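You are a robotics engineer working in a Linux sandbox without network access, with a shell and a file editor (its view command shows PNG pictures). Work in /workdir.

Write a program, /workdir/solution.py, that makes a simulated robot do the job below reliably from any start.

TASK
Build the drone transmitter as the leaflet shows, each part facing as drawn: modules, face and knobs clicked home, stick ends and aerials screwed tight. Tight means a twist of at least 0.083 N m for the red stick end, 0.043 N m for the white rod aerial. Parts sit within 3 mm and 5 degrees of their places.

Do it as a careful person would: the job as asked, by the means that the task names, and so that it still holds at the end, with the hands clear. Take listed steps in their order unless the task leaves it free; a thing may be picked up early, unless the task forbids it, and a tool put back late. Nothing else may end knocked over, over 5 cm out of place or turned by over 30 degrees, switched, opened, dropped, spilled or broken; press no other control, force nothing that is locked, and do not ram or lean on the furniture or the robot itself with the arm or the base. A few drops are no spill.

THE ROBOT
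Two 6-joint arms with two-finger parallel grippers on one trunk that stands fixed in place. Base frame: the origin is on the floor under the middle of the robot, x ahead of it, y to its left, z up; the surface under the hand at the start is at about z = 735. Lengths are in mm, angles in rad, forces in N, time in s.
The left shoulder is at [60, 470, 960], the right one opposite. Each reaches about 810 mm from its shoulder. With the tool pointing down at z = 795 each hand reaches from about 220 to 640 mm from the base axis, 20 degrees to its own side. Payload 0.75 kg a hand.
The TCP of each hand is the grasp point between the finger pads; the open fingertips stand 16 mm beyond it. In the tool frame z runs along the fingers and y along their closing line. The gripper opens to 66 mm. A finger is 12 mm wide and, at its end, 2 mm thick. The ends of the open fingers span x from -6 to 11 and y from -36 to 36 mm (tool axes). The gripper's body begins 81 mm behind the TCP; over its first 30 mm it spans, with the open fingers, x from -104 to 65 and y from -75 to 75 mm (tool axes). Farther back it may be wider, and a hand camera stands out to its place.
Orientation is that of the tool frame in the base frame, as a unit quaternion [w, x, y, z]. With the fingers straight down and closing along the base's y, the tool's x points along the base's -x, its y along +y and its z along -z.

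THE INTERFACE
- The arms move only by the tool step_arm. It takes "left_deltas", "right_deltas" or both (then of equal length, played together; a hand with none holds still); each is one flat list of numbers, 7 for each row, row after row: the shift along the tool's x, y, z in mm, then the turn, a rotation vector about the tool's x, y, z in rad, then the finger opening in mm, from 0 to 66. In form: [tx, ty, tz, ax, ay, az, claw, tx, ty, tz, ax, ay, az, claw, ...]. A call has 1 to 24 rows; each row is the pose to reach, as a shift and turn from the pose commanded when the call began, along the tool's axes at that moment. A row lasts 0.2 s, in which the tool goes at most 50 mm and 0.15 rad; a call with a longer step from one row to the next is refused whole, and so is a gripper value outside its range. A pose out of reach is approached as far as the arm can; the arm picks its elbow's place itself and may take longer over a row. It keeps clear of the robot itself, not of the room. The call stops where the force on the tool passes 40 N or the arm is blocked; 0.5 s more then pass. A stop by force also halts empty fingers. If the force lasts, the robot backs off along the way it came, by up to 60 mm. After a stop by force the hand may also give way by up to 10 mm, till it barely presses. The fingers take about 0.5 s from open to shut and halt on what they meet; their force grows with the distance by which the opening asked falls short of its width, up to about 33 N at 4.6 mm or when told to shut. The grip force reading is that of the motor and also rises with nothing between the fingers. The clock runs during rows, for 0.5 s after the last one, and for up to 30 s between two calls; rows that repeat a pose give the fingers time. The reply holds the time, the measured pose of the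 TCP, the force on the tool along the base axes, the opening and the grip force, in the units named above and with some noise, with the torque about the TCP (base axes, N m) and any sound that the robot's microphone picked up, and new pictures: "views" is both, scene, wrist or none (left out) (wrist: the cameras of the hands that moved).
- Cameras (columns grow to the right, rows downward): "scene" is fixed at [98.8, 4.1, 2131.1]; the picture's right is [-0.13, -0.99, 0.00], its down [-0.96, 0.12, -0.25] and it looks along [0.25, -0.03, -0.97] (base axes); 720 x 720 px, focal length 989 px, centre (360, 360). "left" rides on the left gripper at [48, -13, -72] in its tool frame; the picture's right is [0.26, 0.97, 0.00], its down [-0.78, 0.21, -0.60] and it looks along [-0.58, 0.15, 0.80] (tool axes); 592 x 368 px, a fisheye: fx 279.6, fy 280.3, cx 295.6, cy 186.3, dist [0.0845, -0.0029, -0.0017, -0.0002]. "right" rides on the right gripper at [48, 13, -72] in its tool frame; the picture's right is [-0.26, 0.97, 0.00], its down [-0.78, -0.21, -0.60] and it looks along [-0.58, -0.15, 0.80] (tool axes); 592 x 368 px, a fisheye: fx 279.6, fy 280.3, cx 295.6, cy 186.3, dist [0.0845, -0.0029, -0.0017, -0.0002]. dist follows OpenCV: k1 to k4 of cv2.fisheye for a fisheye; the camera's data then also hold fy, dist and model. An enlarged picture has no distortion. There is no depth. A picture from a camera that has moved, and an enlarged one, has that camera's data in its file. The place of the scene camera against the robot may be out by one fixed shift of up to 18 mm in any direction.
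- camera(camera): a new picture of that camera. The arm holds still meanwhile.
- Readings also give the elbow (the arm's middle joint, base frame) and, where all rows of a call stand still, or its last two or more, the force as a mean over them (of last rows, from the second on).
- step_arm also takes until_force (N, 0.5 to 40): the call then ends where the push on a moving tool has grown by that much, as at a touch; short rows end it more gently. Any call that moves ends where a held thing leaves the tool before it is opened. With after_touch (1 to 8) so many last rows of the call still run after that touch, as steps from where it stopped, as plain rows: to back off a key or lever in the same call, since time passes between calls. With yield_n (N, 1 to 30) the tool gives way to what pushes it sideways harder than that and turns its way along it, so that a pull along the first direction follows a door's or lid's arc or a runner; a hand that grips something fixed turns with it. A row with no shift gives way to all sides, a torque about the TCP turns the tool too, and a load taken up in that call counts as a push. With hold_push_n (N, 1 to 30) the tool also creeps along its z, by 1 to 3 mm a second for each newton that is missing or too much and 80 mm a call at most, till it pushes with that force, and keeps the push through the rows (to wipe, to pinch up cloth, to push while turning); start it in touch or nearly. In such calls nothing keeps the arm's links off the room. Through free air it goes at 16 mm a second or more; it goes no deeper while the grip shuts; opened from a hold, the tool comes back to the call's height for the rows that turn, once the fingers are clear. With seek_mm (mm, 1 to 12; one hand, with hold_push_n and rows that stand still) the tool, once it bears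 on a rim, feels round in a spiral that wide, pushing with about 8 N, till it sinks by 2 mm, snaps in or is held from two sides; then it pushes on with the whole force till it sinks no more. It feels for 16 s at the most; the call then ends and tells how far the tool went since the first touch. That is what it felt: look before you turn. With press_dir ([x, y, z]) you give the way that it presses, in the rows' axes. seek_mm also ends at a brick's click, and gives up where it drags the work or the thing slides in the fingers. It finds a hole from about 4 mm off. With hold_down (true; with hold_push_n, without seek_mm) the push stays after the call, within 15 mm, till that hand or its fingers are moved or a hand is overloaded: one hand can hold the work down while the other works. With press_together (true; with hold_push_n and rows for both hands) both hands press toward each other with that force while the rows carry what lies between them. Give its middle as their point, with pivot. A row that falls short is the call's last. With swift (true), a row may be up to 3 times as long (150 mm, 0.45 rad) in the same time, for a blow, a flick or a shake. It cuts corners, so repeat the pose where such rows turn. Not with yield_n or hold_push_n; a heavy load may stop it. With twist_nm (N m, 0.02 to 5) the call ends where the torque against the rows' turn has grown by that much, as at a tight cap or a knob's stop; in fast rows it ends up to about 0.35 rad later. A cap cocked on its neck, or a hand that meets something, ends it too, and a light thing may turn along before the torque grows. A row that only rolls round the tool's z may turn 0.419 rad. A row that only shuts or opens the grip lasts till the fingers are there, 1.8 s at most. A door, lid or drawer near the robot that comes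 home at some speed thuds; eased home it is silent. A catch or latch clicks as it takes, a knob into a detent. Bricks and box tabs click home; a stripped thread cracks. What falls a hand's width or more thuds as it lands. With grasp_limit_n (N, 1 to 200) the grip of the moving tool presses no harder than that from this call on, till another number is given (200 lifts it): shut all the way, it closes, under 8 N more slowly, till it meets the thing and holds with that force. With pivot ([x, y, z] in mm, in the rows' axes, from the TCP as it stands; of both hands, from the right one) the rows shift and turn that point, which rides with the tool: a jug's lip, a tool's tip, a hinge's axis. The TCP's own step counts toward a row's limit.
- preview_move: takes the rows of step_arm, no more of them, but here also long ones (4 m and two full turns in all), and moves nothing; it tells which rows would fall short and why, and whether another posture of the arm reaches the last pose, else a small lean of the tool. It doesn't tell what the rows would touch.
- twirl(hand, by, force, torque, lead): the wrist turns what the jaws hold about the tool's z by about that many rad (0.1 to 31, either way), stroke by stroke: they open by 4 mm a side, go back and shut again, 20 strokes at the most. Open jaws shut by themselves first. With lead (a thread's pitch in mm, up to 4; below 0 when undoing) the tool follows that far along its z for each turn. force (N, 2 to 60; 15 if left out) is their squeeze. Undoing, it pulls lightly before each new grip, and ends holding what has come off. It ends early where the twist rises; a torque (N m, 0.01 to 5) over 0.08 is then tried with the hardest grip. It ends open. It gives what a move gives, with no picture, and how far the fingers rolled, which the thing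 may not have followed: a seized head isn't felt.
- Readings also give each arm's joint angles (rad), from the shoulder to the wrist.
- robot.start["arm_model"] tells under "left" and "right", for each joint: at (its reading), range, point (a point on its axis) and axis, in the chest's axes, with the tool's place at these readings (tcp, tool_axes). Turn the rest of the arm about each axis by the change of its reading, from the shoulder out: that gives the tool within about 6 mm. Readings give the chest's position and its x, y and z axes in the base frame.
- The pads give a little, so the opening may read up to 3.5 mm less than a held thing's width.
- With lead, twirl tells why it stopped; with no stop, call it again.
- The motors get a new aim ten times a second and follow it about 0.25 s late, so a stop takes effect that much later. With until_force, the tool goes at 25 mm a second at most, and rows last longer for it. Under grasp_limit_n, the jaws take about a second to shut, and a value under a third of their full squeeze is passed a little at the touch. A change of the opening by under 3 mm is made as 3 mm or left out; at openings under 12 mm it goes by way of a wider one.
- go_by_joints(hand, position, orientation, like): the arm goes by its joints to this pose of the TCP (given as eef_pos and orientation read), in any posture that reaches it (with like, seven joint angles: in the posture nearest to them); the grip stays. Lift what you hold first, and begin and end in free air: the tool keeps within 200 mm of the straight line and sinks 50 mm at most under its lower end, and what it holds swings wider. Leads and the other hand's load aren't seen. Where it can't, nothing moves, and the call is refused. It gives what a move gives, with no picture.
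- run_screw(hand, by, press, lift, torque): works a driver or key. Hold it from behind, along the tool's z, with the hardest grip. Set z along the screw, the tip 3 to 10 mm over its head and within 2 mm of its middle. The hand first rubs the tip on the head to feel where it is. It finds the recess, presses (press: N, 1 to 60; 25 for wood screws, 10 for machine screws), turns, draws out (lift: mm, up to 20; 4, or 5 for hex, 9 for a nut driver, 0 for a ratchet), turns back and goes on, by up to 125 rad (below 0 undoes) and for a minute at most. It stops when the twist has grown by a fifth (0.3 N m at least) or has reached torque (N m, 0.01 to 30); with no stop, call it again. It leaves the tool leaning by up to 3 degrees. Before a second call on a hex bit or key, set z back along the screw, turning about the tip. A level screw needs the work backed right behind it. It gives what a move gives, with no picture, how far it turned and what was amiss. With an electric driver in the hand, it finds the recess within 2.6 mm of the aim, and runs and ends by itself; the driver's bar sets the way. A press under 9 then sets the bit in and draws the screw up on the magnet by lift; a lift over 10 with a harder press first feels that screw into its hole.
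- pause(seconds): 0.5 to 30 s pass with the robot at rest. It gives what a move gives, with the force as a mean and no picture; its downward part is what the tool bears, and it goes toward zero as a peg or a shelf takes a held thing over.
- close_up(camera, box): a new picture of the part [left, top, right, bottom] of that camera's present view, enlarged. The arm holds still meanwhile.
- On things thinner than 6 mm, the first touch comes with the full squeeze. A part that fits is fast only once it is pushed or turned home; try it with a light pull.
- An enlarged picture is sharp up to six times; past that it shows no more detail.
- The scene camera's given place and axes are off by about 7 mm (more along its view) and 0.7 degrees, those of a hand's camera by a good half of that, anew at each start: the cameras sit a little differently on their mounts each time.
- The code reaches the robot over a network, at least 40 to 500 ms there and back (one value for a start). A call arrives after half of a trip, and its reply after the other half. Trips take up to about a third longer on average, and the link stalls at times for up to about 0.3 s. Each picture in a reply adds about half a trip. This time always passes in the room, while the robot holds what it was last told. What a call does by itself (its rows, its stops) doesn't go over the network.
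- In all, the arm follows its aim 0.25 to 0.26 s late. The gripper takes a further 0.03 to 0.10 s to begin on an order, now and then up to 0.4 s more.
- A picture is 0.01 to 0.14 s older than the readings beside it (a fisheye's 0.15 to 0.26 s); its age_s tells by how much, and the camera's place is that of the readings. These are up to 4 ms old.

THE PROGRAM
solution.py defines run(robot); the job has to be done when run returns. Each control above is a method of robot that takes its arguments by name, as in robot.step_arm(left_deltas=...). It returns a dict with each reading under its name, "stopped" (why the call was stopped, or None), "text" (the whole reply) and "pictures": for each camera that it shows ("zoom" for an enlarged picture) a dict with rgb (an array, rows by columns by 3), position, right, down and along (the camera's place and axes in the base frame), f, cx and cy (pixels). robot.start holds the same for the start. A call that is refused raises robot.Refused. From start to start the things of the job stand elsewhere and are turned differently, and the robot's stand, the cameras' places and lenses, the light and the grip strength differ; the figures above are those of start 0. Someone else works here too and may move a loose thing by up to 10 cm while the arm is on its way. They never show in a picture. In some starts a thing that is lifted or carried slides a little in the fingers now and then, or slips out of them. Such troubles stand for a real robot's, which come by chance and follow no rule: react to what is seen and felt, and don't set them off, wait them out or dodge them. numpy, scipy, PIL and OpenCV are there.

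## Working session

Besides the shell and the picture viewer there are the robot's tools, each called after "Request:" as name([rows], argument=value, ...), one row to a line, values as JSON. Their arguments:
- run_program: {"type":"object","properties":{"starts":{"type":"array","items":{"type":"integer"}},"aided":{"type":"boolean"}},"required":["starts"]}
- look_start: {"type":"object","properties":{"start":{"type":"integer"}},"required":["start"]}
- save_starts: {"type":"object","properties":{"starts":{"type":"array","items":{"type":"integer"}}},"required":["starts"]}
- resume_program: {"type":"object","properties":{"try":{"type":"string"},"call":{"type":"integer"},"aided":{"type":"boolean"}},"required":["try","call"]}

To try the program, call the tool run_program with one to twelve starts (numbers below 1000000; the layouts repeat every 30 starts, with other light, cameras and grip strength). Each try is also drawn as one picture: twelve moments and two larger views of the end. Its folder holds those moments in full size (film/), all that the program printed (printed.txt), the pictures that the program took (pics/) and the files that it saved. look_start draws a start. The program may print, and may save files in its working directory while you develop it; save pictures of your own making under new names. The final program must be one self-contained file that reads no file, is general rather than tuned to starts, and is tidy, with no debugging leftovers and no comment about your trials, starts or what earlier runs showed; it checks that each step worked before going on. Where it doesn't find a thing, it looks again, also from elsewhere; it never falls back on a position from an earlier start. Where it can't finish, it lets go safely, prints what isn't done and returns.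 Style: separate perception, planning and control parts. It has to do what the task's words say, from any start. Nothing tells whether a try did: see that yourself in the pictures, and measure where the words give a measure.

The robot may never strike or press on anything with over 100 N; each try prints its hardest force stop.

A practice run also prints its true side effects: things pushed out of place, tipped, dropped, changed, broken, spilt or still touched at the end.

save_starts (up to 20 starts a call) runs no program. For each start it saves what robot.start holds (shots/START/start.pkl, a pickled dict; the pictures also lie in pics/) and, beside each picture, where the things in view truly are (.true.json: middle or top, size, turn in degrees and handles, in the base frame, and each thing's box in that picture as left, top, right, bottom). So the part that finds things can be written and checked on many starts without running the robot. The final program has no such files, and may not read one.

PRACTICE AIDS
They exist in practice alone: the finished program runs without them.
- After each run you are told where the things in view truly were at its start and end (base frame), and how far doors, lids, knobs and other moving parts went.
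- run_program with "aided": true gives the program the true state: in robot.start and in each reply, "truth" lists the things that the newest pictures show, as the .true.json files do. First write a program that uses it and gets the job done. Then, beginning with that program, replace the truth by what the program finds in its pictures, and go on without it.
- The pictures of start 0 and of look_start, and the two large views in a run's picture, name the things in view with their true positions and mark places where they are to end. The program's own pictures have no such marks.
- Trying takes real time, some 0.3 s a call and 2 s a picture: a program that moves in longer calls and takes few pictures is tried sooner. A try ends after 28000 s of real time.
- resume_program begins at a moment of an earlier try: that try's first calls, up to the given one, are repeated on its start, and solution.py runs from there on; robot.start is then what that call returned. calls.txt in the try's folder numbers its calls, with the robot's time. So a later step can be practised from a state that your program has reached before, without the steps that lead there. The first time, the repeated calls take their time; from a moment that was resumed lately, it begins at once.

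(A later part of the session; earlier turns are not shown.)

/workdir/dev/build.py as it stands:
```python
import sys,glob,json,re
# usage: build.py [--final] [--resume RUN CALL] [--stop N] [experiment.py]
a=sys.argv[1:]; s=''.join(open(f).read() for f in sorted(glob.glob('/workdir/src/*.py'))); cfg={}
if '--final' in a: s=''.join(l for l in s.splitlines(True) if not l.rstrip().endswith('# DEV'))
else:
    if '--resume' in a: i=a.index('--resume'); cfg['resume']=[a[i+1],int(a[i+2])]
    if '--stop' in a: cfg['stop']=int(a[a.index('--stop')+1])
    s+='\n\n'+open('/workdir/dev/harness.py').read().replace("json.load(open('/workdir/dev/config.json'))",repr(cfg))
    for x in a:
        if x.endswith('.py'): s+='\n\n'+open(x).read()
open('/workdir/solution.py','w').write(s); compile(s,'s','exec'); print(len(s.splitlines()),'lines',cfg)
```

```bash
cd /workdir && cat src/75_worker.py; cat dev/exp_drop.py
```

```text
# =============================================================================
# Control: looking for things, taking them, leaving them, fitting them
# =============================================================================

EMPTY_GAP = 1.0  # fingers that shut farther hold nothing
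SPIN_LIMIT, LAST_STROKE = 2.7, 0.55
TWIST_MARGIN, FIRM_READINGS = 0.045, 3  # a part is tight once so many readings pass its twist by this much (N m)


class Setback(Exception):
    """A step did not go as planned; the job looks again and plans anew."""


class Worker(Arm):
    """An arm that handles the things of a scene."""

    def __init__(self, robot, side, scene):
        super().__init__(robot, side)
        self.scene = scene
        self.parked = False
        self.taken_from, self.held_gap = None, 0.0
        self.unturned = 0.0  # how far the part that was last started on a thread has yet to turn

    def look(self, points=None, margin=12):
        view = super().look(points, margin)
        view.mat_map = self.scene.mat
        return view

    def go(self, poses, pace=1.0):
        done = self.glide(poses, pace)
        self.check_load()
        if not done:
            raise Setback("the arm was stopped")

    def travel(self, goal):
        self.parked = False
        self.go(route(self, goal, self.scene.besides(self.load)))
        self.fix_aim()

    def straight(self, goal, pace=0.35):
        step = difference(goal, self.tool)
        count = 1 + int(norm(step[:3]) / 12)
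        self.go([nudged(self.tool, step * k / count) for k in range(1, count + 1)], pace)

    def park(self):
        if not self.parked:
            self.travel(pose(self.chain.shoulder + (300, 0, 60), TOOL_DOWN))
        self.parked = True

    @property
    def slipped(self):
        return self.load is not None and self.gap < max(self.held_gap - 2.5, EMPTY_GAP)

    def check_load(self):
        """Gives up a load that has slipped, unless the shutting fingers have caught it again by its top."""
        if not self.slipped:
            return
        thing, T = self.load, self.tool @ self.grasp
        if self.gap < EMPTY_GAP:
            self.load, self.opening = None, FULL_GAP
            self.scene.forget(thing)
        else:
            fall = apply(T, thing.kind.hull)[:, 2].max() - apply(self.tool, PINCH)[2] - 4
            self.grasp, self.held_gap = inverse(self.tool) @ shifted(T, -EZ * max(fall, 0)), self.gap
            self.measure_load(self.look(apply(self.tool @ self.grasp, thing.kind.hull), 30), 4.0)
        raise Setback(f"the {thing.kind.name} slipped")

    def scan(self, any_rest=False, least_support=FAIR_SUPPORT):
        """Brings the scene up to date with what can be seen from here."""
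        scene, view = self.scene, self.look()
        if not view.located:
            return
        scene.note_mat(view)
        for thing in scene.things:
            if thing is not self.load and has_gone(view, thing):
                log('gone', thing.kind.name)  # DEV
                scene.forget(thing)
        tried = []
        while True:
            blobs = [blob for blob in find_blobs(view, scene.things) if scene.expected(blob.middle, any_rest)
                     and all(norm(blob.middle - point) > 3 for point in tried)]
            blob = max(blobs, key=lambda blob: (blob.whole, blob.area), default=None)
            if blob is None or not blob.whole:
                scene.glimpses += blobs
                return
            tried.append(blob.middle)
            zoom = self.look(blob.corners, 8)
            if zoom.inside(zoom.project(blob.corners), -25).all():
                kinds, others = scene.expected(blob.middle, any_rest), scene.around(blob.middle, 90)
                thing = identify(zoom, blob, kinds, others, any_rest, least_support)
                log('blob', blob.middle, int(blob.area), thing and (thing.kind.name, thing.middle, yaw_of(thing.T) / DEG), level=1)  # DEV
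                if thing:
                    scene.add(thing)
                else:
                    scene.glimpses.append(blob)

    def rummage(self, kind, point):
        """Looks for a part on and against the things around a point; a view from aside has to bear a find out."""
        view, others = self.look(), self.scene.around(point, 200)
        finds = [find_astray(self.look(spot + SQUARE * (kind.size + 12), 4), kind, spot, others)
                 for spot in suspects(view, kind, point, others)]
        log('rummage', kind.name, [int(100 * merit) for merit, _ in finds])  # DEV
        keep('suspects', view, kind, Estimate(pose(point), None), Estimate(None, None), others)  # DEV
        finds = [(support, thing) for support, thing in finds if thing and not self.scene.accounts_for(thing)]
        for _, thing in sorted(finds, key=lambda find: -find[0])[:2]:
            aside = viewpoint(self, thing.middle + 100 * unit(self.tool[:3, 1] * (1, 1, 0)), 170 + kind.size)
            if aside is not None and kind in self.scene.lacking():
                self.travel(aside)
                self.look()
                keep('rummage', view, kind, Estimate(pose(point), None), Estimate(thing.T, None), others)  # DEV
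                _, thing = fit_astray(self.look(apply(thing.T, kind.hull), 20), kind, [thing.T], view.T[:3, 3], others)
                log('rummage', thing and (thing.middle, thing.T[2, :3]))  # DEV
                if thing and not self.scene.accounts_for(thing):
                    keep('rummage', view, kind, Estimate(pose(point), None), Estimate(thing.T, None), others)  # DEV
                    self.scene.add(thing)

    def locate(self, thing, shift):
        self.measure(thing, self.look(apply(thing.T, thing.kind.hull), 8 + 4 * shift), shift)

    def measure(self, thing, view, shift):
        """Measures where a thing stands, if that is within some mm of where it should."""
        scene, others = self.scene, self.scene.around(thing.middle, 60, thing)
        if thing.kind is scene.assembly:
            T = refind_base(view, thing, others, shift)
        else:
            T = refind(view, thing, others, shift, scene.astray(thing))
        thing.kind is scene.assembly or log('  locate', thing.kind.name, T is not None and difference(T, thing.T), level=1)  # DEV
        if T is None:
            scene.forget(thing)
            raise Setback(f"the {thing.kind.name} is not where it was")
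        thing.T = T

    def take(self, thing, hold):
        """Grips a thing where it lies; a hold that goes wrong is shunned from then on."""
        log('take', self.side, thing.kind.name, thing.middle, 'lean %.0f' % (lean_of(thing.T @ hold.tools) / DEG), 'cost %.1f' % hold.costs)  # DEV
        self.failures.append(thing.T @ hold.tools)
        self.reach_for(thing, hold)
        self.grip(0, grasp_limit_n=200)
        log('  gap %.1f of %.1f' % (self.gap, hold.widths), self.miss(thing.T @ hold.tools, PINCH), level=1)  # DEV
        if not -4.5 < self.gap - hold.widths < 2.5:
            self.grip(hold.openings)
            self.withdraw()
            raise Setback(f"the {thing.kind.name} was not gripped well")
        self.failures.pop()
        self.load, self.taken_from, self.held_gap = thing, thing.T, self.gap
        self.grasp = squared(inverse(self.tool) @ thing.T, hold.tools)

    def reach_for(self, thing, hold):
        """Brings the open fingers around a thing, measuring its place twice on the way."""
        planned = thing.T

        def tool(height=0.0):
            return backed(thing.T @ hold.tools, height)

        self.opening = hold.openings
        self.travel(tool(CARRY_HEIGHT))
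        self.look()
        self.locate(thing, 3.0)
        if norm(rotvec(thing.T @ inverse(planned))) > 0.25 or norm(thing.T[:3, 3] - planned[:3, 3]) > 15:
            raise Setback(f"the {thing.kind.name} lies otherwise")
        self.straight(tool(clearance(thing, tool(), hold.openings)))
        self.look()
        self.locate(thing, 1.5)
        if norm(rotvec(thing.T @ inverse(planned))) > 0.4:
            raise Setback(f"the {thing.kind.name} lies otherwise")
        self.settle(tool(clearance(thing, tool(), hold.openings)), across=1.0, upright=3, turn=2 * DEG, yaw=2 * DEG)
        self.straight(tool(1.0))
        self.settle(tool(), across=0.7, upright=1.0, turn=1.2 * DEG, yaw=1.5 * DEG)
        log('  at grip', self.miss(tool(), PINCH), level=1)  # DEV
        if norm(self.miss(tool(), PINCH)[:3]) > 4:
            self.withdraw()
            raise Setback(f"the fingers do not get around the {thing.kind.name}")
        if hold.widths in thing.kind.shallow:
            self.press(tool(), PINCH, 1.5)

    def lift(self):
        self.straight(shifted(self.tool, EZ * 12))
        self.straight(shifted(self.tool, EZ * 25), 0.6)
        self.measure_load(self.look(apply(self.tool @ self.grasp, self.load.kind.hull), 20), 2.0)

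    def measure_load(self, view, slack):
        """Measures how the load sits in the fingers."""
        kind = self.load.kind
        prior = in_fingers(self.tool, self.grasp, kind, slack)
        others = self.scene.around(self.load.middle, 60, self.load)
        found = wary_fit(view, kind.mesh, prior, others)
        grasp = inverse(self.tool) @ found.T
        log('  load support %.2f' % found.support, difference(grasp, self.grasp), level=1)  # DEV
        keep('load', view, kind, prior, found, others)  # DEV
        if found.support > 0.25:
            self.grasp, self.load.T = grasp, found.T

    def let_go(self):
        self.relax()
        self.load.T, self.load = self.tool @ self.grasp, None
        self.grip(self.held_gap + RELEASE_ROOM + 2)

    def withdraw(self):
        self.straight(backed(self.tool, 20))
        self.straight(backed(self.tool, CARRY_HEIGHT - 20), 0.8)

    def leave(self, goal):
        """Puts the load down at a pose on the table; if that goes wrong, the pose is shunned from then on."""
        thing = self.load
        log('leave', thing.kind.name, goal[:3, 3], goal[2, 2])  # DEV
        self.failures.append(goal @ inverse(self.grasp))
        self.travel(shifted(goal, EZ * CARRY_HEIGHT) @ inverse(self.grasp))
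        self.scan()
        if on_map(self.scene.room(self.scene.besides(thing)), apply(goal, thing.kind.hull)).min() == 0:
            raise Setback(f"there is no room for the {thing.kind.name}")
        self.straight(shifted(goal, EZ * 10) @ inverse(self.grasp), 0.6)
        self.look()
        self.measure_load(self.look(apply(self.load.T, thing.kind.hull), 20), 2.0)
        tool = goal @ inverse(self.grasp)
        self.settle(shifted(tool, EZ * 6), self.foot, across=2.0, turn=1.5 * DEG, yaw=4 * DEG)
        if self.press(tool, self.foot, 4) > 7.5:
            raise Setback(f"the {thing.kind.name} does not come down on the table")
        self.failures.pop()
        self.let_go()
        self.withdraw()
        thing.T = laid_flat(thing.T, goal)
        self.look()
        self.locate(thing, 2.0)

    def put_down(self):
        """Gets rid of the load, if there is one."""
        if self.load and self.load.kind is self.scene.assembly:
            self.let_go()
            self.withdraw()
        elif self.load:
            self.leave(plan_put_down(self, self.scene))

    def drag(self, site):
        """Slides the gripped base over the table to a site."""
        scene, start = self.scene, self.scene.base.T
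        log('drag', start[:3, 3], site[:3, 3])  # DEV
        count = 2 + int(norm(site[:3, 3] - start[:3, 3]) / 20)
        self.go([shifted(slide(start, site, k / count), EZ * 3) @ inverse(self.grasp) for k in range(count + 1)], 0.4)
        self.press(site @ inverse(self.grasp), PINCH, 3, np.inf)
        self.let_go()
        self.withdraw()
        scene.base.T = laid_flat(scene.base.T, site)
        self.look()
        self.locate(scene.base, 6.0)

    def align(self, seat, height):
        """Brings the load so high above a seat, watching both."""
        scene, kind = self.scene, self.load.kind
        yaw = max(0.6 / kind.radius, 0.4 * DEG) if kind.period else 4 * DEG
        for _ in range(6):
            self.settle(shifted(scene.base.T @ seat, EZ * height) @ inverse(self.grasp), self.foot, yaw=min(yaw, 1.5 * DEG))
            view = self.look(np.r_[apply(self.tool @ self.grasp, kind.hull), apply(scene.base.T @ seat, kind.hull)], 45)
            self.measure_load(view, 1.0)
            self.measure(scene.base, view, 1.2)
            miss = self.miss(shifted(scene.base.T @ seat, EZ * height) @ inverse(self.grasp), self.foot)
            log('  align', miss, level=1)  # DEV
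            if norm(miss[:2]) < 0.8 and abs(miss[2]) < 2 and norm(miss[3:5]) < 1.8 * DEG and abs(miss[5]) < 1.3 * yaw:
                break

    def insert(self, seat):
        """Sets the load into a seat of the base, presses it home or starts it on its thread, and lets go."""
        base, kind = self.scene.base, self.load.kind
        log('insert', kind.name, seat[:3, 3])  # DEV

        def tool(height):
            return shifted(base.T @ seat, EZ * height) @ inverse(self.grasp)

        def enters():
            height = self.press(tool(0), self.foot, 6, gate - 2.5, lambda: self.slipped)
            return self.slipped or height < max(3.6, 2.2 + kind.thread * THREAD_LEAD)

        self.travel(tool(kind.gates[-1] + 45))
        self.look()
        self.locate(base, 3.0)
        self.clicked = False
        for gate in kind.gates:
            self.straight(tool(gate + 5), 0.5)
            self.look()
            self.align(seat, gate + 3)
        for _ in range(3):
            if enters():
                break
            log('  WIGGLE')  # DEV
            self.wiggle()
            if enters():
                break
            log('  AGAIN')  # DEV
            self.straight(tool(gate + 5))
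            self.look()
            self.align(seat, gate + 3)
        else:
            self.failures.append(self.taken_from @ inverse(self.grasp))
            raise Setback(f"the {kind.name} does not go in")
        if kind.clicks and not (self.clicked or self.slipped):
            self.press(tool(0), self.foot, 22, np.inf, lambda: self.clicked)
        self.unturned = kind.thread
        if kind.thread and not self.slipped:
            self.stroke(kind)
        self.let_go()
        self.withdraw()

    def secure(self, thing, seat):
        """Makes sure that a part which was set into a seat sits there and, if it is to, has clicked home."""
        kind = thing.kind
        for pushes in itertools.count():
            if not self.sits(thing, seat):
                self.hover(seat, kind.mesh.high[2] + 60, FULL_GAP)
                if not self.sits(thing, seat):
                    raise Setback(f"the {kind.name} does not sit in its place")
            if self.clicked or not kind.clicks:
                break
            if pushes == 2:
                raise Setback(f"the {kind.name} does not click home")
            self.push_home(kind, seat)
        self.scene.join_to_base(thing, seat)

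    def sits(self, thing, seat):
        """Measures where a part is that should be in a seat, or at the top of its thread; True if it is there."""
        base, kind = self.scene.base, thing.kind
        seat = shifted(seat, EZ * self.unturned * THREAD_LEAD)
        thing.T = base.T @ seat
        self.look()
        view = self.look(apply(thing.T, kind.hull), 50)
        self.measure(base, view, 1.5)
        prior = within(base.T @ seat, [1, 1, 2.5], [0.02, 0.02, 0.02 * bool(kind.period)])
        found = wary_fit(view, kind.mesh, prior, [base.mesh])
        thing.T, miss = found.T, difference(found.T, prior.T)
        keep('inspect', view, kind, prior, found, [base.mesh])  # DEV
        log('inspect', kind.name, 'support 0 %.2f' % found.support, miss, 'clicked', self.clicked)  # DEV
        astray = norm(miss[:2]) > 2.5 or miss[2] > 5 or norm(miss[3:]) > 4.5 * DEG
        return self.clicked or (found.support > 0.25 and (kind.thread > 0 or not astray))

    def hover(self, spot, height, opening):
        """Brings the upright hand over a spot (a pose in the base's frame); returns the tool's pose with its tips there."""
        base = self.scene.base
        upright = np.array([flat_pose(0, 0, FINGERTIP, yaw) @ pose(rotation=TOOL_DOWN) for yaw in np.arange(24) * 15 * DEG])
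        tools = base.T @ spot @ upright
        costs = strain(self, tools) + crowding(hand_at(tools, np.full(24, opening)), self.scene.besides(base))
        tool = spot @ upright[costs.argmin()]
        self.opening = opening
        self.travel(backed(base.T @ tool, height))
        self.look()
        self.locate(base, 3.0)
        return tool

    def push_home(self, kind, seat):
        """Presses a part with the fingertips until it clicks."""
        base, tips = self.scene.base, np.array([3.2, 0, FINGERTIP])
        log('push home', kind.name)  # DEV
        tool = self.hover(seat @ pose((*kind.grips[0][0][:2], kind.mesh.high[2])), 45, 8) @ pose(-tips * EX)
        self.straight(backed(base.T @ tool, 8))
        self.look()
        self.locate(base, 1.5)
        self.settle(backed(base.T @ tool, 6), across=1.0, turn=1.5 * DEG, yaw=10 * DEG)
        self.press(base.T @ tool, tips, 28, 4, lambda: self.clicked)
        self.relax()
        self.withdraw()

    def stroke(self, kind):
        """Turns the gripped part down its thread: as far as the wrist goes, but only in small steps near the end.

        Returns how many of these steps met more than the twist that the part needs.
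        """
        spin, firm = self.q[5], 0
        if self.unturned > LAST_STROKE:
            self.roll(min(spin + self.unturned - 0.15, SPIN_LIMIT), 5)
        else:
            for angle in np.linspace(0, LAST_STROKE, 7)[1:]:
                self.roll(spin + angle, 5)
                firm += self.twist > kind.twist + TWIST_MARGIN
                log('  twist %.2f' % self.twist, level=1)  # DEV
                if firm == FIRM_READINGS:
                    break
        self.unturned -= self.q[5] - spin
        return firm

    def tighten(self, kind, seat):
        """Screws a part down that is on its thread, with a new grip for each stroke; True once it withstands its twist."""
        base, ((_, _, height), _, width, _) = self.scene.base, kind.grips[0]
        spot = seat @ pose(EZ * (height + PINCH[2] - FINGERTIP))

        def tool():
            upright = base.T @ spot @ pose(EZ * (FINGERTIP + max(self.unturned, 0) * THREAD_LEAD), TOOL_DOWN)
            spun = upright @ flat_pose(0, 0, 0, self.q[5] - self.calibration.joints(upright)[5])
            return spun @ pose(-PINCH * EX * (self.unturned <= LAST_STROKE))  # the last strokes need the pads' middle

        self.hover(spot, kind.mesh.high[2] - height + 30, width + 14)
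        self.straight(backed(tool(), 3))
        firm = 0
        for _ in range(20):
            self.roll(-SPIN_LIMIT if self.unturned > LAST_STROKE else min(self.q[5], SPIN_LIMIT - 1))
            self.look()
            self.locate(base, 2.0)
            self.settle(tool(), PINCH * EZ, across=0.7, upright=1.2, turn=1.2 * DEG, yaw=np.inf)
            self.grip(0, grasp_limit_n=kind.squeeze)
            gripped = self.gap > width - 3
            if gripped:
                firm += self.stroke(kind)
            log('  stroke left %.2f firm %d' % (self.unturned, firm), 'gap', self.gap, self.miss(tool(), PINCH * EZ)[:3])  # DEV
            self.relax()
            self.grip(width + 9)
            if firm >= FIRM_READINGS or not gripped:
                break
        self.withdraw()
        return firm >= FIRM_READINGS
EVERY = 2
def experiment(job):
    seed = int(abs(job.fitter.robot.start['right_eef_pos'][0] * 10)) + int(abs(job.fitter.robot.start['left_eef_pos'][1] * 10))
    dice = np.random.default_rng(seed); dropped = set(); insert = Worker.insert; fit_part = Job.fit_part
    def dropping(self, seat):
        base, kind = self.scene.base, self.load.kind
        if (job.done + seed) % EVERY == 0 and job.done not in dropped:
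            dropped.add(job.done)
            goal = shifted(base.T @ seat, EZ * (kind.gates[-1] + 45)) @ inverse(self.grasp)
            way = route(self, goal, self.scene.besides(self.load)); self.parked = False
            back = dice.uniform(10, 110)
            k = max([0] + [i for i, T in enumerate(way) if norm((T - goal)[:2, 3]) > back])
            self.go(way[:k + 1]); log('INJECT drop', kind.name, 'at', apply(inverse(base.T), (self.tool @ self.grasp)[:3, 3]))
            self.opening = min(self.gap + 10, 66); self.glide(way[k + 1:k + 2] or way[-1:]); self.grip(0); self.check_load()
        insert(self, seat)
    def forgetting(self, kind, seat):
        done = fit_part(self, kind, seat)
        if done and (job.done + seed) % 9 == 1:
            log('INJECT forget base'); self.scene.forget(self.scene.base); self.fitter.park()
        return done
    Worker.insert, Job.fit_part, Worker.tighten = dropping, forgetting, lambda *a: True
    main(job)
```

```bash
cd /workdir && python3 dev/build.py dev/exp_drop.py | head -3
```

```text
2881 lines {}
```

Request:
run_program(starts=[7,10,13,15])

```text
start 7: the program ran to its end; ended at 1313 s after 936 calls; force stops 0; side effects: none; picture: runs/044_start7/film.png
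truly, at the start (base frame, mm): grey transmitter base middle [481.0, -85.0, 749.0], turned -92.0 degrees; green transmitter board middle [588.0, 353.0, 743.0], turned 62.0 degrees; teal transmitter battery middle [332.0, 18.0, 747.0], turned 143.0 degrees; control stick unit middle [448.0, 146.0, 762.0], turned -126.0 degrees; orange toggle switch unit middle [581.0, 258.0, 761.0], turned 10.0 degrees; silver vibration motor middle [335.0, -161.0, 748.0], turned -31.0 degrees; control stick unit middle [548.0, 54.0, 762.0], turned -57.0 degrees; orange toggle switch unit middle [281.0, 115.0, 761.0], turned 120.0 degrees; silver vibration motor middle [505.0, 223.0, 748.0], turned 142.0 degrees; blue display module middle [329.0, 274.0, 744.0], turned -65.0 degrees; silver radio module middle [532.0, 122.0, 744.0], turned 42.0 degrees; cream transmitter face middle [522.0, -315.0, 751.0], turned -82.0 degrees; red stick end middle [370.0, 159.0, 741.0], turned 120.0 degrees; yellow-topped knob middle [291.0, -391.0, 742.0], turned 154.0 degrees; white rod aerial middle [374.0, -239.0, 793.0], turned -97.0 degrees; red stick end middle [407.0, -350.0, 741.0], turned 79.0 degrees
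truly, at the end (base frame, mm): grey transmitter base middle [499.0, -360.0, 749.0], turned -92.0 degrees; green transmitter board middle [503.0, -360.0, 749.0], turned -92.0 degrees; teal transmitter battery middle [442.0, -358.0, 753.0], turned -92.0 degrees; control stick unit middle [448.0, 146.0, 762.0], turned -126.0 degrees; orange toggle switch unit middle [581.0, 258.0, 761.0], turned 10.0 degrees; silver vibration motor middle [404.0, -257.0, 746.0], turned -108.0 degrees; control stick unit middle [548.0, 54.0, 762.0], turned -57.0 degrees; orange toggle switch unit middle [281.0, 115.0, 761.0], turned 120.0 degrees; silver vibration motor middle [505.0, 223.0, 748.0], turned 142.0 degrees; blue display module middle [485.0, -359.0, 760.0], turned -92.0 degrees; silver radio module middle [522.0, -360.0, 759.0], turned -92.0 degrees; cream transmitter face middle [399.0, -558.0, 751.0], turned -60.0 degrees; red stick end middle [370.0, 159.0, 741.0], turned 120.0 degrees; yellow-topped knob middle [291.0, -391.0, 742.0], turned 154.0 degrees; white rod aerial middle [374.0, -239.0, 793.0], turned -97.0 degrees; red stick end middle [577.0, -557.0, 741.0], turned 150.0 degrees
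stuck the motor cannot be found

start 10: the program ran to its end; ended at 1434 s after 1099 calls; force stops 0; side effects: none; picture: runs/044_start10/film.png
truly, at the start (base frame, mm): grey transmitter base middle [520.0, -24.0, 749.0], turned -89.0 degrees; green transmitter board middle [598.0, 137.0, 743.0], turned 113.0 degrees; teal transmitter battery middle [504.0, 375.0, 747.0], turned 120.0 degrees; control stick unit middle [648.0, -30.0, 762.0], turned 168.0 degrees; orange toggle switch unit middle [477.0, 278.0, 761.0], turned 44.0 degrees; silver vibration motor middle [293.0, 197.0, 748.0], turned 22.0 degrees; control stick unit middle [365.0, 102.0, 762.0], turned 161.0 degrees; orange toggle switch unit middle [376.0, 203.0, 761.0], turned 20.0 degrees; silver vibration motor middle [328.0, -142.0, 748.0], turned -147.0 degrees; blue display module middle [678.0, 186.0, 744.0], turned -73.0 degrees; silver radio module middle [548.0, 270.0, 744.0], turned 171.0 degrees; cream transmitter face middle [535.0, -318.0, 751.0], turned 52.0 degrees; red stick end middle [334.0, 48.0, 741.0], turned -10.0 degrees; yellow-topped knob middle [478.0, 144.0, 742.0], turned -154.0 degrees; white rod aerial middle [379.0, -329.0, 793.0], turned -117.0 degrees; red stick end middle [369.0, -236.0, 741.0], turned 118.0 degrees
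truly, at the end (base frame, mm): grey transmitter base middle [424.0, -193.0, 749.0], turned -117.0 degrees; green transmitter board middle [428.0, -195.0, 749.0], turned -117.0 degrees; teal transmitter battery middle [373.0, -167.0, 753.0], turned -117.0 degrees; control stick unit middle [648.0, -30.0, 762.0], turned 168.0 degrees; orange toggle switch unit middle [477.0, 278.0, 761.0], turned 44.0 degrees; silver vibration motor middle [351.0, -214.0, 755.0], turned -21.0 degrees; control stick unit middle [365.0, 102.0, 762.0], turned 161.0 degrees; orange toggle switch unit middle [376.0, 203.0, 761.0], turned 20.0 degrees; silver vibration motor middle [402.0, -119.0, 754.0], turned -145.0 degrees; blue display module middle [412.0, -186.0, 760.0], turned -117.0 degrees; silver radio module middle [445.0, -203.0, 759.0], turned -117.0 degrees; cream transmitter face middle [535.0, -318.0, 751.0], turned 52.0 degrees; red stick end middle [334.0, 48.0, 741.0], turned -10.0 degrees; yellow-topped knob middle [478.0, 144.0, 742.0], turned -154.0 degrees; white rod aerial middle [379.0, -329.0, 793.0], turned -117.0 degrees; red stick end middle [329.0, -58.0, 741.0], turned -165.0 degrees
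stuck the motor cannot be found

start 13: the program ran to its end; ended at 1178 s after 781 calls; force stops 0; side effects: none; picture: runs/044_start13/film.png
truly, at the start (base frame, mm): grey transmitter base middle [467.0, -116.0, 749.0], turned -94.0 degrees; green transmitter board middle [283.0, -139.0, 743.0], turned 67.0 degrees; teal transmitter battery middle [476.0, 206.0, 747.0], turned 36.0 degrees; control stick unit middle [415.0, 78.0, 762.0], turned -13.0 degrees; orange toggle switch unit middle [343.0, -13.0, 761.0], turned -5.0 degrees; silver vibration motor middle [548.0, 62.0, 748.0], turned -177.0 degrees; control stick unit middle [296.0, 93.0, 762.0], turned -172.0 degrees; orange toggle switch unit middle [303.0, -19.0, 761.0], turned 149.0 degrees; silver vibration motor middle [315.0, 193.0, 748.0], turned 152.0 degrees; blue display module middle [628.0, -55.0, 744.0], turned -162.0 degrees; silver radio module middle [477.0, 94.0, 744.0], turned 16.0 degrees; cream transmitter face middle [534.0, -374.0, 751.0], turned -179.0 degrees; red stick end middle [246.0, -69.0, 741.0], turned 105.0 degrees; yellow-topped knob middle [467.0, -254.0, 742.0], turned -31.0 degrees; white rod aerial middle [391.0, -453.0, 793.0], turned -95.0 degrees; red stick end middle [339.0, -231.0, 741.0], turned -106.0 degrees
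truly, at the end (base frame, mm): grey transmitter base middle [409.0, -198.0, 749.0], turned -109.0 degrees; green transmitter board middle [412.0, -200.0, 749.0], turned -109.0 degrees; teal transmitter battery middle [355.0, -179.0, 753.0], turned -109.0 degrees; control stick unit middle [415.0, 78.0, 762.0], turned -13.0 degrees; orange toggle switch unit middle [343.0, -13.0, 761.0], turned -5.0 degrees; silver vibration motor middle [548.0, 62.0, 748.0], turned -177.0 degrees; control stick unit middle [296.0, 93.0, 762.0], turned -172.0 degrees; orange toggle switch unit middle [303.0, -19.0, 761.0], turned 149.0 degrees; silver vibration motor middle [315.0, 193.0, 748.0], turned 152.0 degrees; blue display module middle [628.0, -55.0, 744.0], turned -162.0 degrees; silver radio module middle [380.0, -134.0, 759.0], turned 154.0 degrees; cream transmitter face middle [534.0, -374.0, 751.0], turned -179.0 degrees; red stick end middle [246.0, -69.0, 741.0], turned 105.0 degrees; yellow-topped knob middle [376.0, -357.0, 742.0], turned 0.0 degrees; white rod aerial middle [391.0, -453.0, 793.0], turned -95.0 degrees; red stick end middle [397.0, -636.0, 741.0], turned 120.0 degrees
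stuck the radio module cannot be found

start 15: the program ran to its end; ended at 3024 s after 2245 calls; force stops 8, the hardest at 42 N; side effects: none; picture: runs/044_start15/film.png
truly, at the start (base frame, mm): grey transmitter base middle [463.0, 49.0, 749.0], turned -86.0 degrees; green transmitter board middle [293.0, -17.0, 743.0], turned -39.0 degrees; teal transmitter battery middle [314.0, 166.0, 747.0], turned -169.0 degrees; control stick unit middle [443.0, 225.0, 762.0], turned -31.0 degrees; orange toggle switch unit middle [545.0, 362.0, 761.0], turned 15.0 degrees; silver vibration motor middle [306.0, 428.0, 748.0], turned -64.0 degrees; control stick unit middle [526.0, 209.0, 762.0], turned 14.0 degrees; orange toggle switch unit middle [298.0, 95.0, 761.0], turned 151.0 degrees; silver vibration motor middle [301.0, 388.0, 748.0], turned 171.0 degrees; blue display module middle [338.0, 312.0, 744.0], turned -44.0 degrees; silver radio module middle [585.0, 267.0, 744.0], turned 161.0 degrees; cream transmitter face middle [481.0, -163.0, 751.0], turned 7.0 degrees; red stick end middle [284.0, -147.0, 741.0], turned -107.0 degrees; yellow-topped knob middle [267.0, -270.0, 742.0], turned -164.0 degrees; white rod aerial middle [406.0, -282.0, 793.0], turned -86.0 degrees; red stick end middle [618.0, -48.0, 741.0], turned -11.0 degrees
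truly, at the end (base frame, mm): grey transmitter base middle [385.0, -134.0, 749.0], turned -128.0 degrees; green transmitter board middle [387.0, -136.0, 749.0], turned -128.0 degrees; teal transmitter battery middle [339.0, -98.0, 753.0], turned -128.0 degrees; control stick unit middle [415.0, -91.0, 768.0], turned -128.0 degrees; orange toggle switch unit middle [451.0, -115.0, 767.0], turned 52.0 degrees; silver vibration motor middle [377.0, -57.0, 754.0], turned -111.0 degrees; control stick unit middle [350.0, -173.0, 768.0], turned 52.0 degrees; orange toggle switch unit middle [371.0, -213.0, 758.0], turned -128.0 degrees; silver vibration motor middle [308.0, -145.0, 754.0], turned -158.0 degrees; blue display module middle [373.0, -125.0, 760.0], turned -128.0 degrees; silver radio module middle [402.0, -148.0, 759.0], turned -128.0 degrees; cream transmitter face middle [376.0, -127.0, 773.0], turned -128.0 degrees; red stick end middle [277.0, -218.0, 741.0], turned -60.0 degrees; yellow-topped knob middle [267.0, -269.0, 742.0], turned -164.0 degrees; white rod aerial middle [282.0, -283.0, 742.0], turned 155.0 degrees; red stick end middle [618.0, -48.0, 741.0], turned -11.0 degrees
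stuck the face does not click home
```

```bash
cd /workdir && for s in 7 10 13 15; do echo "== $s"; grep -E "INJECT|SETBACK|rummage|insert|stuck|take|leave" runs/044_start$s/log.txt | cut -c1-130 | tail -42; done
```

```text
== 7
0 76 take right face [526.6 -314.8 751.2] lean 10 cost 0.2
0 92 leave face [402.5 -557.5 735.0] 1.00
0 118 take right stick end [412.0 -351.4 739.9] lean 20 cost 1.9
0 135 leave stick end [587.0 -549.7 741.1] 0.00
0 159 take right base [486.4 -84.8 748.5] lean 0 cost 0.6
0 183 take right battery [337.9 18.2 745.1] lean 10 cost 1.6
0 199 INJECT drop battery at [-110.1 -42.5 86.9]
0 201 SETBACK the battery slipped
0 205 take right battery [454.7 -250.0 746.7] lean 0 cost 3.7
0 210 SETBACK the battery is not where it was
0 214 take right battery [508.1 -205.4 746.2] lean 1 cost 1.9
0 231 insert battery [0.0 -47.0 6.0]
0 265 INJECT forget base
0 276 take left board [593.1 352.4 742.4] lean 10 cost 0.1
0 294 leave board [362.5 -17.5 735.0] 1.00
0 326 take right board [364.6 -19.5 742.4] lean 0 cost 1.5
0 351 insert board [0.0 14.0 6.0]
0 384 take left radio module [536.9 121.7 744.5] lean 10 cost 0.5
0 399 leave radio module [342.5 -17.5 735.0] 1.00
0 423 take right radio module [344.1 -19.2 743.3] lean 0 cost 0.0
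0 439 INJECT drop radio module at [-86.0 16.3 71.4]
0 441 SETBACK the radio module slipped
0 445 take right radio module [545.5 -251.3 745.0] lean 0 cost 0.4
0 460 leave radio module [506.9 -205.2 744.9] 0.00
0 483 take right radio module [502.4 -197.1 744.5] lean 40 cost 2.1
0 498 leave radio module [442.5 -97.5 735.0] 1.00
0 523 take right radio module [443.4 -91.3 742.2] lean 2 cost 0.0
0 540 insert radio module [0.0 33.0 15.9]
0 578 take left display module [334.5 276.4 742.7] lean 10 cost 0.1
0 591 leave display module [342.5 -17.5 735.0] 1.00
0 617 take right display module [345.4 -20.0 743.6] lean 0 cost 0.0
0 631 insert display module [0.0 -4.0 15.9]
0 659 take right motor [340.2 -160.9 748.8] lean 10 cost 0.4
0 675 INJECT drop motor at [-95.1 -69.1 129.2]
0 677 SETBACK the motor slipped
0 690 rummage motor [0, 0, 0, 0, 0, 0, 0, 0]
0 760 rummage motor [0, 0, 0, 0, 0, 0, 0, 0]
0 773 rummage motor [0, 0, 0, 0, 0, 0, 0, 0]
0 843 rummage motor [0, 0, 0, 0, 0, 0, 0, 0]
0 856 rummage motor [0, 0, 0, 0, 0, 0, 0, 0]
0 922 rummage motor [0, 0, 0, 0, 0, 0, 0, 0]
0 934 rummage motor [0, 0, 0, 0, 0, 0, 0, 0]
== 10
0 446 take left display module [684.2 186.3 743.6] lean 40 cost 6.0
0 459 leave display module [402.5 -37.5 735.0] 1.00
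0 485 take right display module [403.1 -38.5 743.9] lean 0 cost 0.1
0 502 INJECT drop display module at [-91.8 -51.6 78.6]
0 504 SETBACK the display module slipped
0 514 rummage display module [75, 0, 0, 60, 0, 0]
0 518 rummage [362.8 -37.8 745.4] [0.0 -0.0 -1.0]
0 518 take right display module [362.8 -37.8 745.4] lean 45 cost 6.7
0 539 leave display module [387.2 -569.4 753.9] 0.00
0 565 take right display module [385.3 -580.5 752.6] lean 40 cost 1.5
0 580 leave display module [542.5 -577.5 735.0] 1.00
0 600 take right display module [542.8 -578.9 744.2] lean 0 cost 0.1
0 613 insert display module [0.0 -4.0 15.9]
0 644 INJECT forget base
0 653 take right motor [333.5 -141.5 748.9] lean 0 cost 0.0
0 665 insert motor [-56.0 -43.0 6.0]
0 690 take left motor [298.7 196.3 748.2] lean 0 cost 0.2
0 704 leave motor [322.5 2.5 735.0] 1.00
0 727 take right motor [324.0 0.5 748.1] lean 0 cost 0.0
0 741 INJECT drop motor at [26.0 -51.7 70.5]
0 743 SETBACK the motor slipped
0 755 rummage motor [0, 0, 0, 0, 0, 0, 69, 0]
0 821 rummage motor [0, 0, 0, 0, 0, 0, 0, 0]
0 833 rummage motor [0, 0, 0, 0, 75, 0, 0, 0]
0 837 rummage None
0 845 rummage motor [0, 0]
0 852 rummage motor [77, 80, 86]
0 856 rummage None
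0 860 rummage None
0 870 rummage motor [0, 0, 0, 0, 0, 0]
0 884 rummage motor [0, 0, 0, 0, 0, 0, 0, 0]
0 956 rummage motor [0, 0, 0, 0, 0, 0, 0, 0]
0 968 rummage motor [0, 0, 0, 0, 0, 0, 0, 0]
0 977 rummage motor [0, 0]
0 989 rummage motor [0, 0, 0, 0, 0, 83, 0, 0]
0 993 rummage None
0 1001 rummage motor [0, 0]
0 1064 rummage motor [0, 0, 0, 0, 0, 0, 0, 0]
0 1076 rummage motor [0, 0, 0, 0, 63, 0, 0, 0]
0 1083 rummage motor []
0 1092 rummage motor [0, 0, 0, 0, 0]
0 1096 rummage motor []
== 13
0 83 take right knob [472.7 -254.0 741.7] lean 10 cost 0.1
0 98 leave knob [382.5 -357.5 735.0] 1.00
0 119 take right stick end [344.9 -231.9 740.3] lean 10 cost 0.1
0 134 leave stick end [394.7 -642.0 741.1] 0.00
0 156 take right base [472.4 -116.2 748.4] lean 10 cost 0.1
0 181 take left battery [481.4 206.1 746.1] lean 20 cost 0.5
0 194 leave battery [422.5 -37.5 735.0] 1.00
0 221 take right battery [422.8 -37.6 746.5] lean 0 cost 2.1
0 235 INJECT drop battery at [-86.5 -33.8 77.2]
0 237 SETBACK the battery slipped
0 241 take right battery [340.5 -80.1 747.2] lean 0 cost 1.0
0 256 leave battery [502.5 -537.5 758.6] -1.00
0 277 take right battery [502.2 -538.0 746.1] lean 40 cost 2.9
0 294 leave battery [522.5 -565.7 750.0] 0.00
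0 319 take right battery [525.2 -578.0 749.5] lean 40 cost 3.2
0 323 SETBACK the battery lies otherwise
0 326 take right battery [525.2 -577.4 749.6] lean 45 cost 5.6
0 330 SETBACK the battery lies otherwise
0 334 take right battery [525.2 -577.6 749.8] lean 46 cost 4.6
0 351 leave battery [522.5 -577.5 735.0] 1.00
0 378 take right battery [523.9 -577.9 747.2] lean 0 cost 1.5
0 394 insert battery [0.0 -47.0 6.0]
0 417 take right board [287.7 -138.9 742.3] lean 0 cost 1.5
0 438 insert board [0.0 14.0 6.0]
0 469 take left radio module [482.1 93.1 743.9] lean 10 cost 0.1
0 482 leave radio module [302.5 -77.5 735.0] 1.00
0 510 take right radio module [304.3 -80.6 743.3] lean 0 cost 0.0
0 526 INJECT drop radio module at [-25.7 -10.6 73.8]
0 528 SETBACK the radio module slipped
0 540 rummage radio module [0, 0, 0, 0, 0, 0, 0, 0]
0 606 rummage radio module [60, 0, 0, 0, 0, 0, 0, 0]
0 610 rummage None
0 622 rummage radio module [0, 0, 0, 0, 0, 0, 0, 0]
0 687 rummage radio module [0, 0, 0, 0, 0, 0, 0, 0]
0 699 rummage radio module [0, 0, 0, 0, 0, 0, 0, 0]
0 762 rummage radio module [0, 0, 0, 73, 0, 0, 0, 0]
0 766 rummage None
0 779 rummage radio module [0, 0, 0, 0, 0, 0, 0, 0]
== 15
0 1339 leave stick unit [302.5 2.5 735.0] 1.00
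0 1366 take right stick unit [302.8 2.5 763.1] lean 0 cost 0.3
0 1380 INJECT drop stick unit at [-54.0 -10.7 71.3]
0 1382 SETBACK the stick unit slipped
0 1389 rummage stick unit [58, 57, 57]
0 1393 rummage None
0 1397 rummage [406.7 -79.8 777.2] [0.0 -0.0 1.0]
0 1397 take right stick unit [406.7 -79.8 777.2] lean 0 cost 1.4
0 1409 leave stick unit [302.5 2.5 735.0] 1.00
0 1431 take right stick unit [301.6 2.2 763.1] lean 0 cost 0.3
0 1448 insert stick unit [-52.0 8.0 6.0]
0 1478 take left stick unit [530.6 207.7 762.6] lean 0 cost 0.0
0 1492 leave stick unit [302.5 -17.5 735.0] 1.00
0 1520 take right stick unit [303.2 -18.2 763.2] lean 0 cost 0.0
0 1537 insert stick unit [52.0 8.0 6.0]
0 1565 take right face [522.5 -458.6 751.5] lean 0 cost 1.1
0 1581 INJECT drop face at [44.2 109.5 126.2]
0 1583 SETBACK the face slipped
0 1591 rummage face [77, 0]
0 1595 rummage [413.0 -287.2 771.9] [-0.1 -0.2 1.0]
0 1595 take right face [413.0 -287.2 771.9] lean 15 cost 1.5
0 1612 insert face [0.0 0.0 20.0]
0 1651 SETBACK the arm was stopped
0 1662 rummage aerial [0, 0, 0, 0, 0, 0, 0]
0 1686 take right face [379.8 -127.1 773.3] lean 1 cost 0.0
0 1699 insert face [0.0 0.0 20.0]
0 1769 SETBACK the arm was stopped
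0 1772 take right face [379.9 -127.5 773.6] lean 1 cost 0.0
0 1786 insert face [0.0 0.0 20.0]
0 1828 SETBACK the arm was stopped
0 1831 take right face [379.9 -127.9 773.3] lean 1 cost 0.0
0 1845 insert face [0.0 0.0 20.0]
0 1910 SETBACK the arm was stopped
0 1913 take right face [380.4 -127.6 773.6] lean 1 cost 0.0
0 1929 insert face [0.0 0.0 20.0]
0 2018 SETBACK the face does not click home
0 2021 take right face [380.8 -127.8 773.4] lean 1 cost 0.0
0 2038 insert face [0.0 0.0 20.0]
0 2124 SETBACK the face does not click home
0 2128 take right face [381.1 -128.0 773.6] lean 1 cost 0.0
0 2141 insert face [0.0 0.0 20.0]
0 2239 SETBACK the face does not click home
```

```bash
cd /workdir && grep -nE "toggle" runs/044_start15/log.txt | cut -c1-170 | tail -40; cat dev/lib.py | head -80; ls runs/044_start7 runs/044_start7/film | head -40
```

```text
840:2 1192   judge toggle switch gain -1.81 support 0.29
841:1 1192   locate toggle switch [0.9 1.3 1.2 | 0.1 -0.0 0.9]
842:2 1195   judge toggle switch gain 0.91 support 0.62
843:2 1195   judge toggle switch gain -1.96 support 0.32
844:2 1195   judge toggle switch gain -1.96 support 0.32
845:1 1195   locate toggle switch [0.3 0.2 -0.3 | -0.1 -1.0 -0.0]
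851:0 1203 SETBACK the toggle switch was not gripped well
853:0 1206 take right toggle switch [409.1 -94.3 750.2] lean 17 cost 8.8
854:2 1210   judge toggle switch gain 0.44 support 0.62
855:2 1210   judge toggle switch gain -2.10 support 0.38
856:2 1210   judge toggle switch gain -2.08 support 0.38
857:1 1210   locate toggle switch [-0.4 1.3 -0.8 | -0.2 0.4 2.1]
858:2 1213   judge toggle switch gain 0.47 support 0.68
859:2 1213   judge toggle switch gain -2.03 support 0.45
860:2 1213   judge toggle switch gain -2.04 support 0.45
861:1 1213   locate toggle switch [-0.3 -0.5 1.1 | -0.0 -0.1 0.3]
867:0 1220 leave toggle switch [382.5 -451.4 744.0] 0.00
881:2 1245   judge toggle switch gain 1.63 support 0.47
882:2 1245   judge toggle switch gain -2.03 support 0.17
883:2 1245   judge toggle switch gain -2.03 support 0.17
884:1 1245   locate toggle switch [1.4 -3.9 0.6 | -0.1 -0.1 -2.0]
886:0 1245 take right toggle switch [390.0 -481.7 744.6] lean 40 cost 2.3
887:2 1249   judge toggle switch gain 1.40 support 0.45
888:2 1249   judge toggle switch gain -0.34 support 0.39
889:2 1249   judge toggle switch gain -0.34 support 0.39
890:1 1249   locate toggle switch [0.2 -0.4 -0.0 | -0.2 0.1 -0.3]
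891:2 1252   judge toggle switch gain 1.43 support 0.53
892:2 1252   judge toggle switch gain -1.82 support 0.34
893:2 1252   judge toggle switch gain -1.82 support 0.34
894:1 1252   locate toggle switch [-0.1 0.3 -0.5 | -0.3 0.0 0.2]
904:0 1263 leave toggle switch [382.5 -517.5 735.0] 1.00
916:2 1286   judge toggle switch gain 1.67 support 0.56
917:1 1286   locate toggle switch [-0.0 0.0 0.3 | 0.1 0.1 -0.3]
919:0 1286 take right toggle switch [382.6 -517.4 761.5] lean 0 cost 0.5
920:2 1290   judge toggle switch gain 1.68 support 0.60
921:1 1290   locate toggle switch [-0.0 0.6 1.0 | -0.2 -0.2 -0.1]
922:2 1293   judge toggle switch gain 1.66 support 0.62
923:1 1293   locate toggle switch [-0.1 0.0 0.1 | -0.2 -0.1 0.0]
928:0 1299 insert toggle switch [56.0 51.0 6.0]
945:0 1324 inspect toggle switch support 0 0.68 [-0.2 -0.3 2.8 | 0.3 0.1 0.0] clicked False
import os,glob,pickle,json,time,sys
os.environ['OPENBLAS_NUM_THREADS']='1'
for _f in sorted(glob.glob('/workdir/src/*.py')): exec(compile(open(_f).read(),_f,'exec'))
def log(*a,**k): pass
def keep(*a): pass
def checkpoint(*a): pass
np.set_printoptions(precision=2,suppress=True,linewidth=200)
sys.path.insert(0,'/workdir/dev'); from mont import mont
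def load(p): return pickle.load(open(p,'rb'))
def start_of(s): return load(f'/workdir/shots/{s}/start.pkl')
def V(e):
    v=View(dict(rgb=e['rgb'],f=e['f'],cx=e['c'][0]+.5,cy=e['c'][1]+.5,position=e['T'][:3,3],right=e['T'][:3,0],down=e['T'][:3,1],along=e['T'][:3,2])); v.hand=fingers_mesh(e['gap']).moved(inverse(e['mount'])); return v
TN={'base':BASE,'face':FACE,'battery':BATTERY,'board':BOARD,'display':DISPLAY,'radio':RADIO,'motor':MOTOR,'toggle':TOGGLE,'stick unit':STICK,'knob':KNOB,'stick end':CAP,'aerial':AERIAL}
def truth_things(s):
    out=[]
    for t in json.load(open(glob.glob(f'/workdir/shots/{s%30}/pics/*scene.true.json')[0]))['things']:
        k=[v for n,v in TN.items() if n in t['name']][0]; c=t['centre']; T=flat_pose(c[0],c[1],735,t['yaw']*DEG)
        if k is BASE: T=T@pose((0,-10.5,0))
        if k is AERIAL: T[2,3]=745
        if k is CAP: T=CAP.resting(np.array(c),rot(EZ*(t['yaw']*DEG+np.pi))@CAP.rests[0][0])
        out.append(Thing(k,T))
    return out
def draw(v,mesh,T,size=400,pad=0.15,others=(),im=None):
    o=Outline(v,mesh,T,others,count=1200)
    px=o.project(T)[0]
    if len(px)==0: return cv2.resize(v.rgb,(size,size))
    lo,hi=px.min(0),px.max(0); c=(lo+hi)/2; r=(hi-lo).max()*(0.5+pad); s=size/2/r
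    im=cv2.warpAffine(v.rgb,np.array([[s,0,size/2-s*c[0]],[0,s,size/2-s*c[1]]]),(size,size),flags=cv2.INTER_CUBIC)
    im=(255*(im/255.)**0.8).astype(np.uint8)
    for p in (px-c)*s+size/2: cv2.circle(im,(int(p[0]*16),int(p[1]*16)),10,(255,0,255),-1,cv2.LINE_AA,4)
    return im
class FakeRobot:
    def __init__(self,s): self.start=start_of(s)
def fake_arms(s): r=FakeRobot(s); return {h:Arm(r,h) for h in ('right','left')}
def full_truth(s):
    T=truth_things(s); a=[t for t in T if t.kind is AERIAL][0]
    H=a.T@pose((22.5,0,-10)); T+=[Thing(HOLDER,H),Thing(AERIAL,H@HOLDER_SEATS[1])]
    return T
def fake_scene(s):
    sc=Scene(); sc.things=full_truth(s); sc.mat=(sc.cells[...,0]>min(t.middle[0] for t in sc.things)-35)&(abs(sc.cells[...,1])<650)&(sc.cells[...,0]<800); return sc
def plan_view(things,extra=(),size=400):
    im=np.full((size,size*3//2,3),255,np.uint8); k=size/700
    def px(p): return np.c_[size*.75-p[:,1]*k,(850-p[:,0])*k].astype(np.int32)
    for t,c in [(t,(90,90,90)) for t in things]+list(extra): cv2.polylines(im,[cv2.convexHull(px(apply(t.T,t.kind.hull)))],True,c,1,cv2.LINE_AA)
    return im
NAMES={k.name:k for k in KINDS+LOADED_HOLDERS}
def keeps(run):
    f=open(f'/workdir/runs/{run}/keep.pkl','rb'); out=[]
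    try:
        while True: e=pickle.load(f); e['run']=run; out.append(e)
    except Exception: return out
import functools
@functools.cache
def pic_files(run):
    files=sorted(glob.glob(f'/workdir/runs/{run}/pics/*_zoom.png'),key=lambda p:int(p.split('/')[-1].split('_')[0]))
    calls=[int(l.split()[0]) for l in open(f'/workdir/runs/{run}/calls.txt') if 'close_up' in l]
    return dict(zip(calls[::-1],files[::-1]))
def pic(run,call):
    p=pic_files(run)[call]; return cv2.imread(p)[...,::-1].copy(),json.load(open(p[:-3]+'json'))
def show(run,calls,cols=3,size=500):
    P=pic_files(run); calls=[max(c for c in P if c<=k) for k in calls]; mont([pic(run,c)[0] for c in calls],cols,size,labels=calls)
def KV(e,off=0):
    rgb,j=pic(e['run'],e['call']-off); T=e['T']
    v=View(dict(rgb=rgb,f=j.get('f',j.get('focal')),cx=j['cx'],cy=j['cy'],position=T[:3,3],right=T[:3,0],down=T[:3,1],along=T[:3,2]),e['mat'])
    v.hand=Mesh(e['hand'].astype(float),None,None,None,None); return v
def KK(name,e): return NAMES[name] if name!='base' else replace(BASE,mesh=join(BASE.mesh,*[NAMES[n].mesh.moved(T) for n,T in e['seats']]))
def KM(e): return KK(e['what'],e).mesh
def KO(e):
    c=e['prior'][0][:3,3]; T=[(n,T) for n,T in e['things'] if norm(T[:2,3]-c[:2])<200]
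    same=[x for x in T if x[0]==e['what']]; me=min(same,key=lambda x:norm(x[1][:3,3]-c)) if same else None
    return [KK(n,e).mesh.moved(t) for n,t in T if me is None or t is not me[1] or norm(t[:3,3]-c)>15]
def KD(e,size=400,pad=.15): return draw(KV(e),KM(e),e['found'][0],size,pad,KO(e))
def JJ(run):
    f=open(f'/workdir/runs/{run}/joints.pkl','rb'); out=[]
    try:
        while True: out.append(pickle.load(f))
    except Exception: return out
def scatter(series,xl,yl,title='',size=(360,260),grid=(.2,10)):
    im=np.full((size[1],size[0],3),255,np.uint8); X=lambda x:int((x-xl[0])/(xl[1]-xl[0])*size[0]); Y=lambda y:int((yl[1]-y)/(yl[1]-yl[0])*size[1])
    for x in np.arange(np.ceil(xl[0]/grid[0])*grid[0],xl[1],grid[0]): cv2.line(im,(X(x),0),(X(x),size[1]),(225,)*3); cv2.putText(im,'%g'%round(x,2),(X(x),size[1]-3),0,.33,(0,0,0))
runs/044_start7:
calls.txt
ck_118.pkl
ck_159.pkl
ck_183.pkl
ck_205.pkl
ck_214.pkl
ck_274.pkl
ck_324.pkl
ck_382.pkl
ck_421.pkl
ck_445.pkl
ck_483.pkl
ck_523.pkl
ck_576.pkl
ck_614.pkl
ck_659.pkl
ck_74.pkl
film
film.png
joints.pkl
keep.pkl
log.txt
pics
printed.txt
solution.py

runs/044_start7/film:
00_0s.png
01_47s.png
02_86s.png
03_138s.png
04_221s.png
05_304s.png
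06_468s.png
07_612s.png
08_753s.png
09_932s.png
10_1096s.png
11_1313s.png
```

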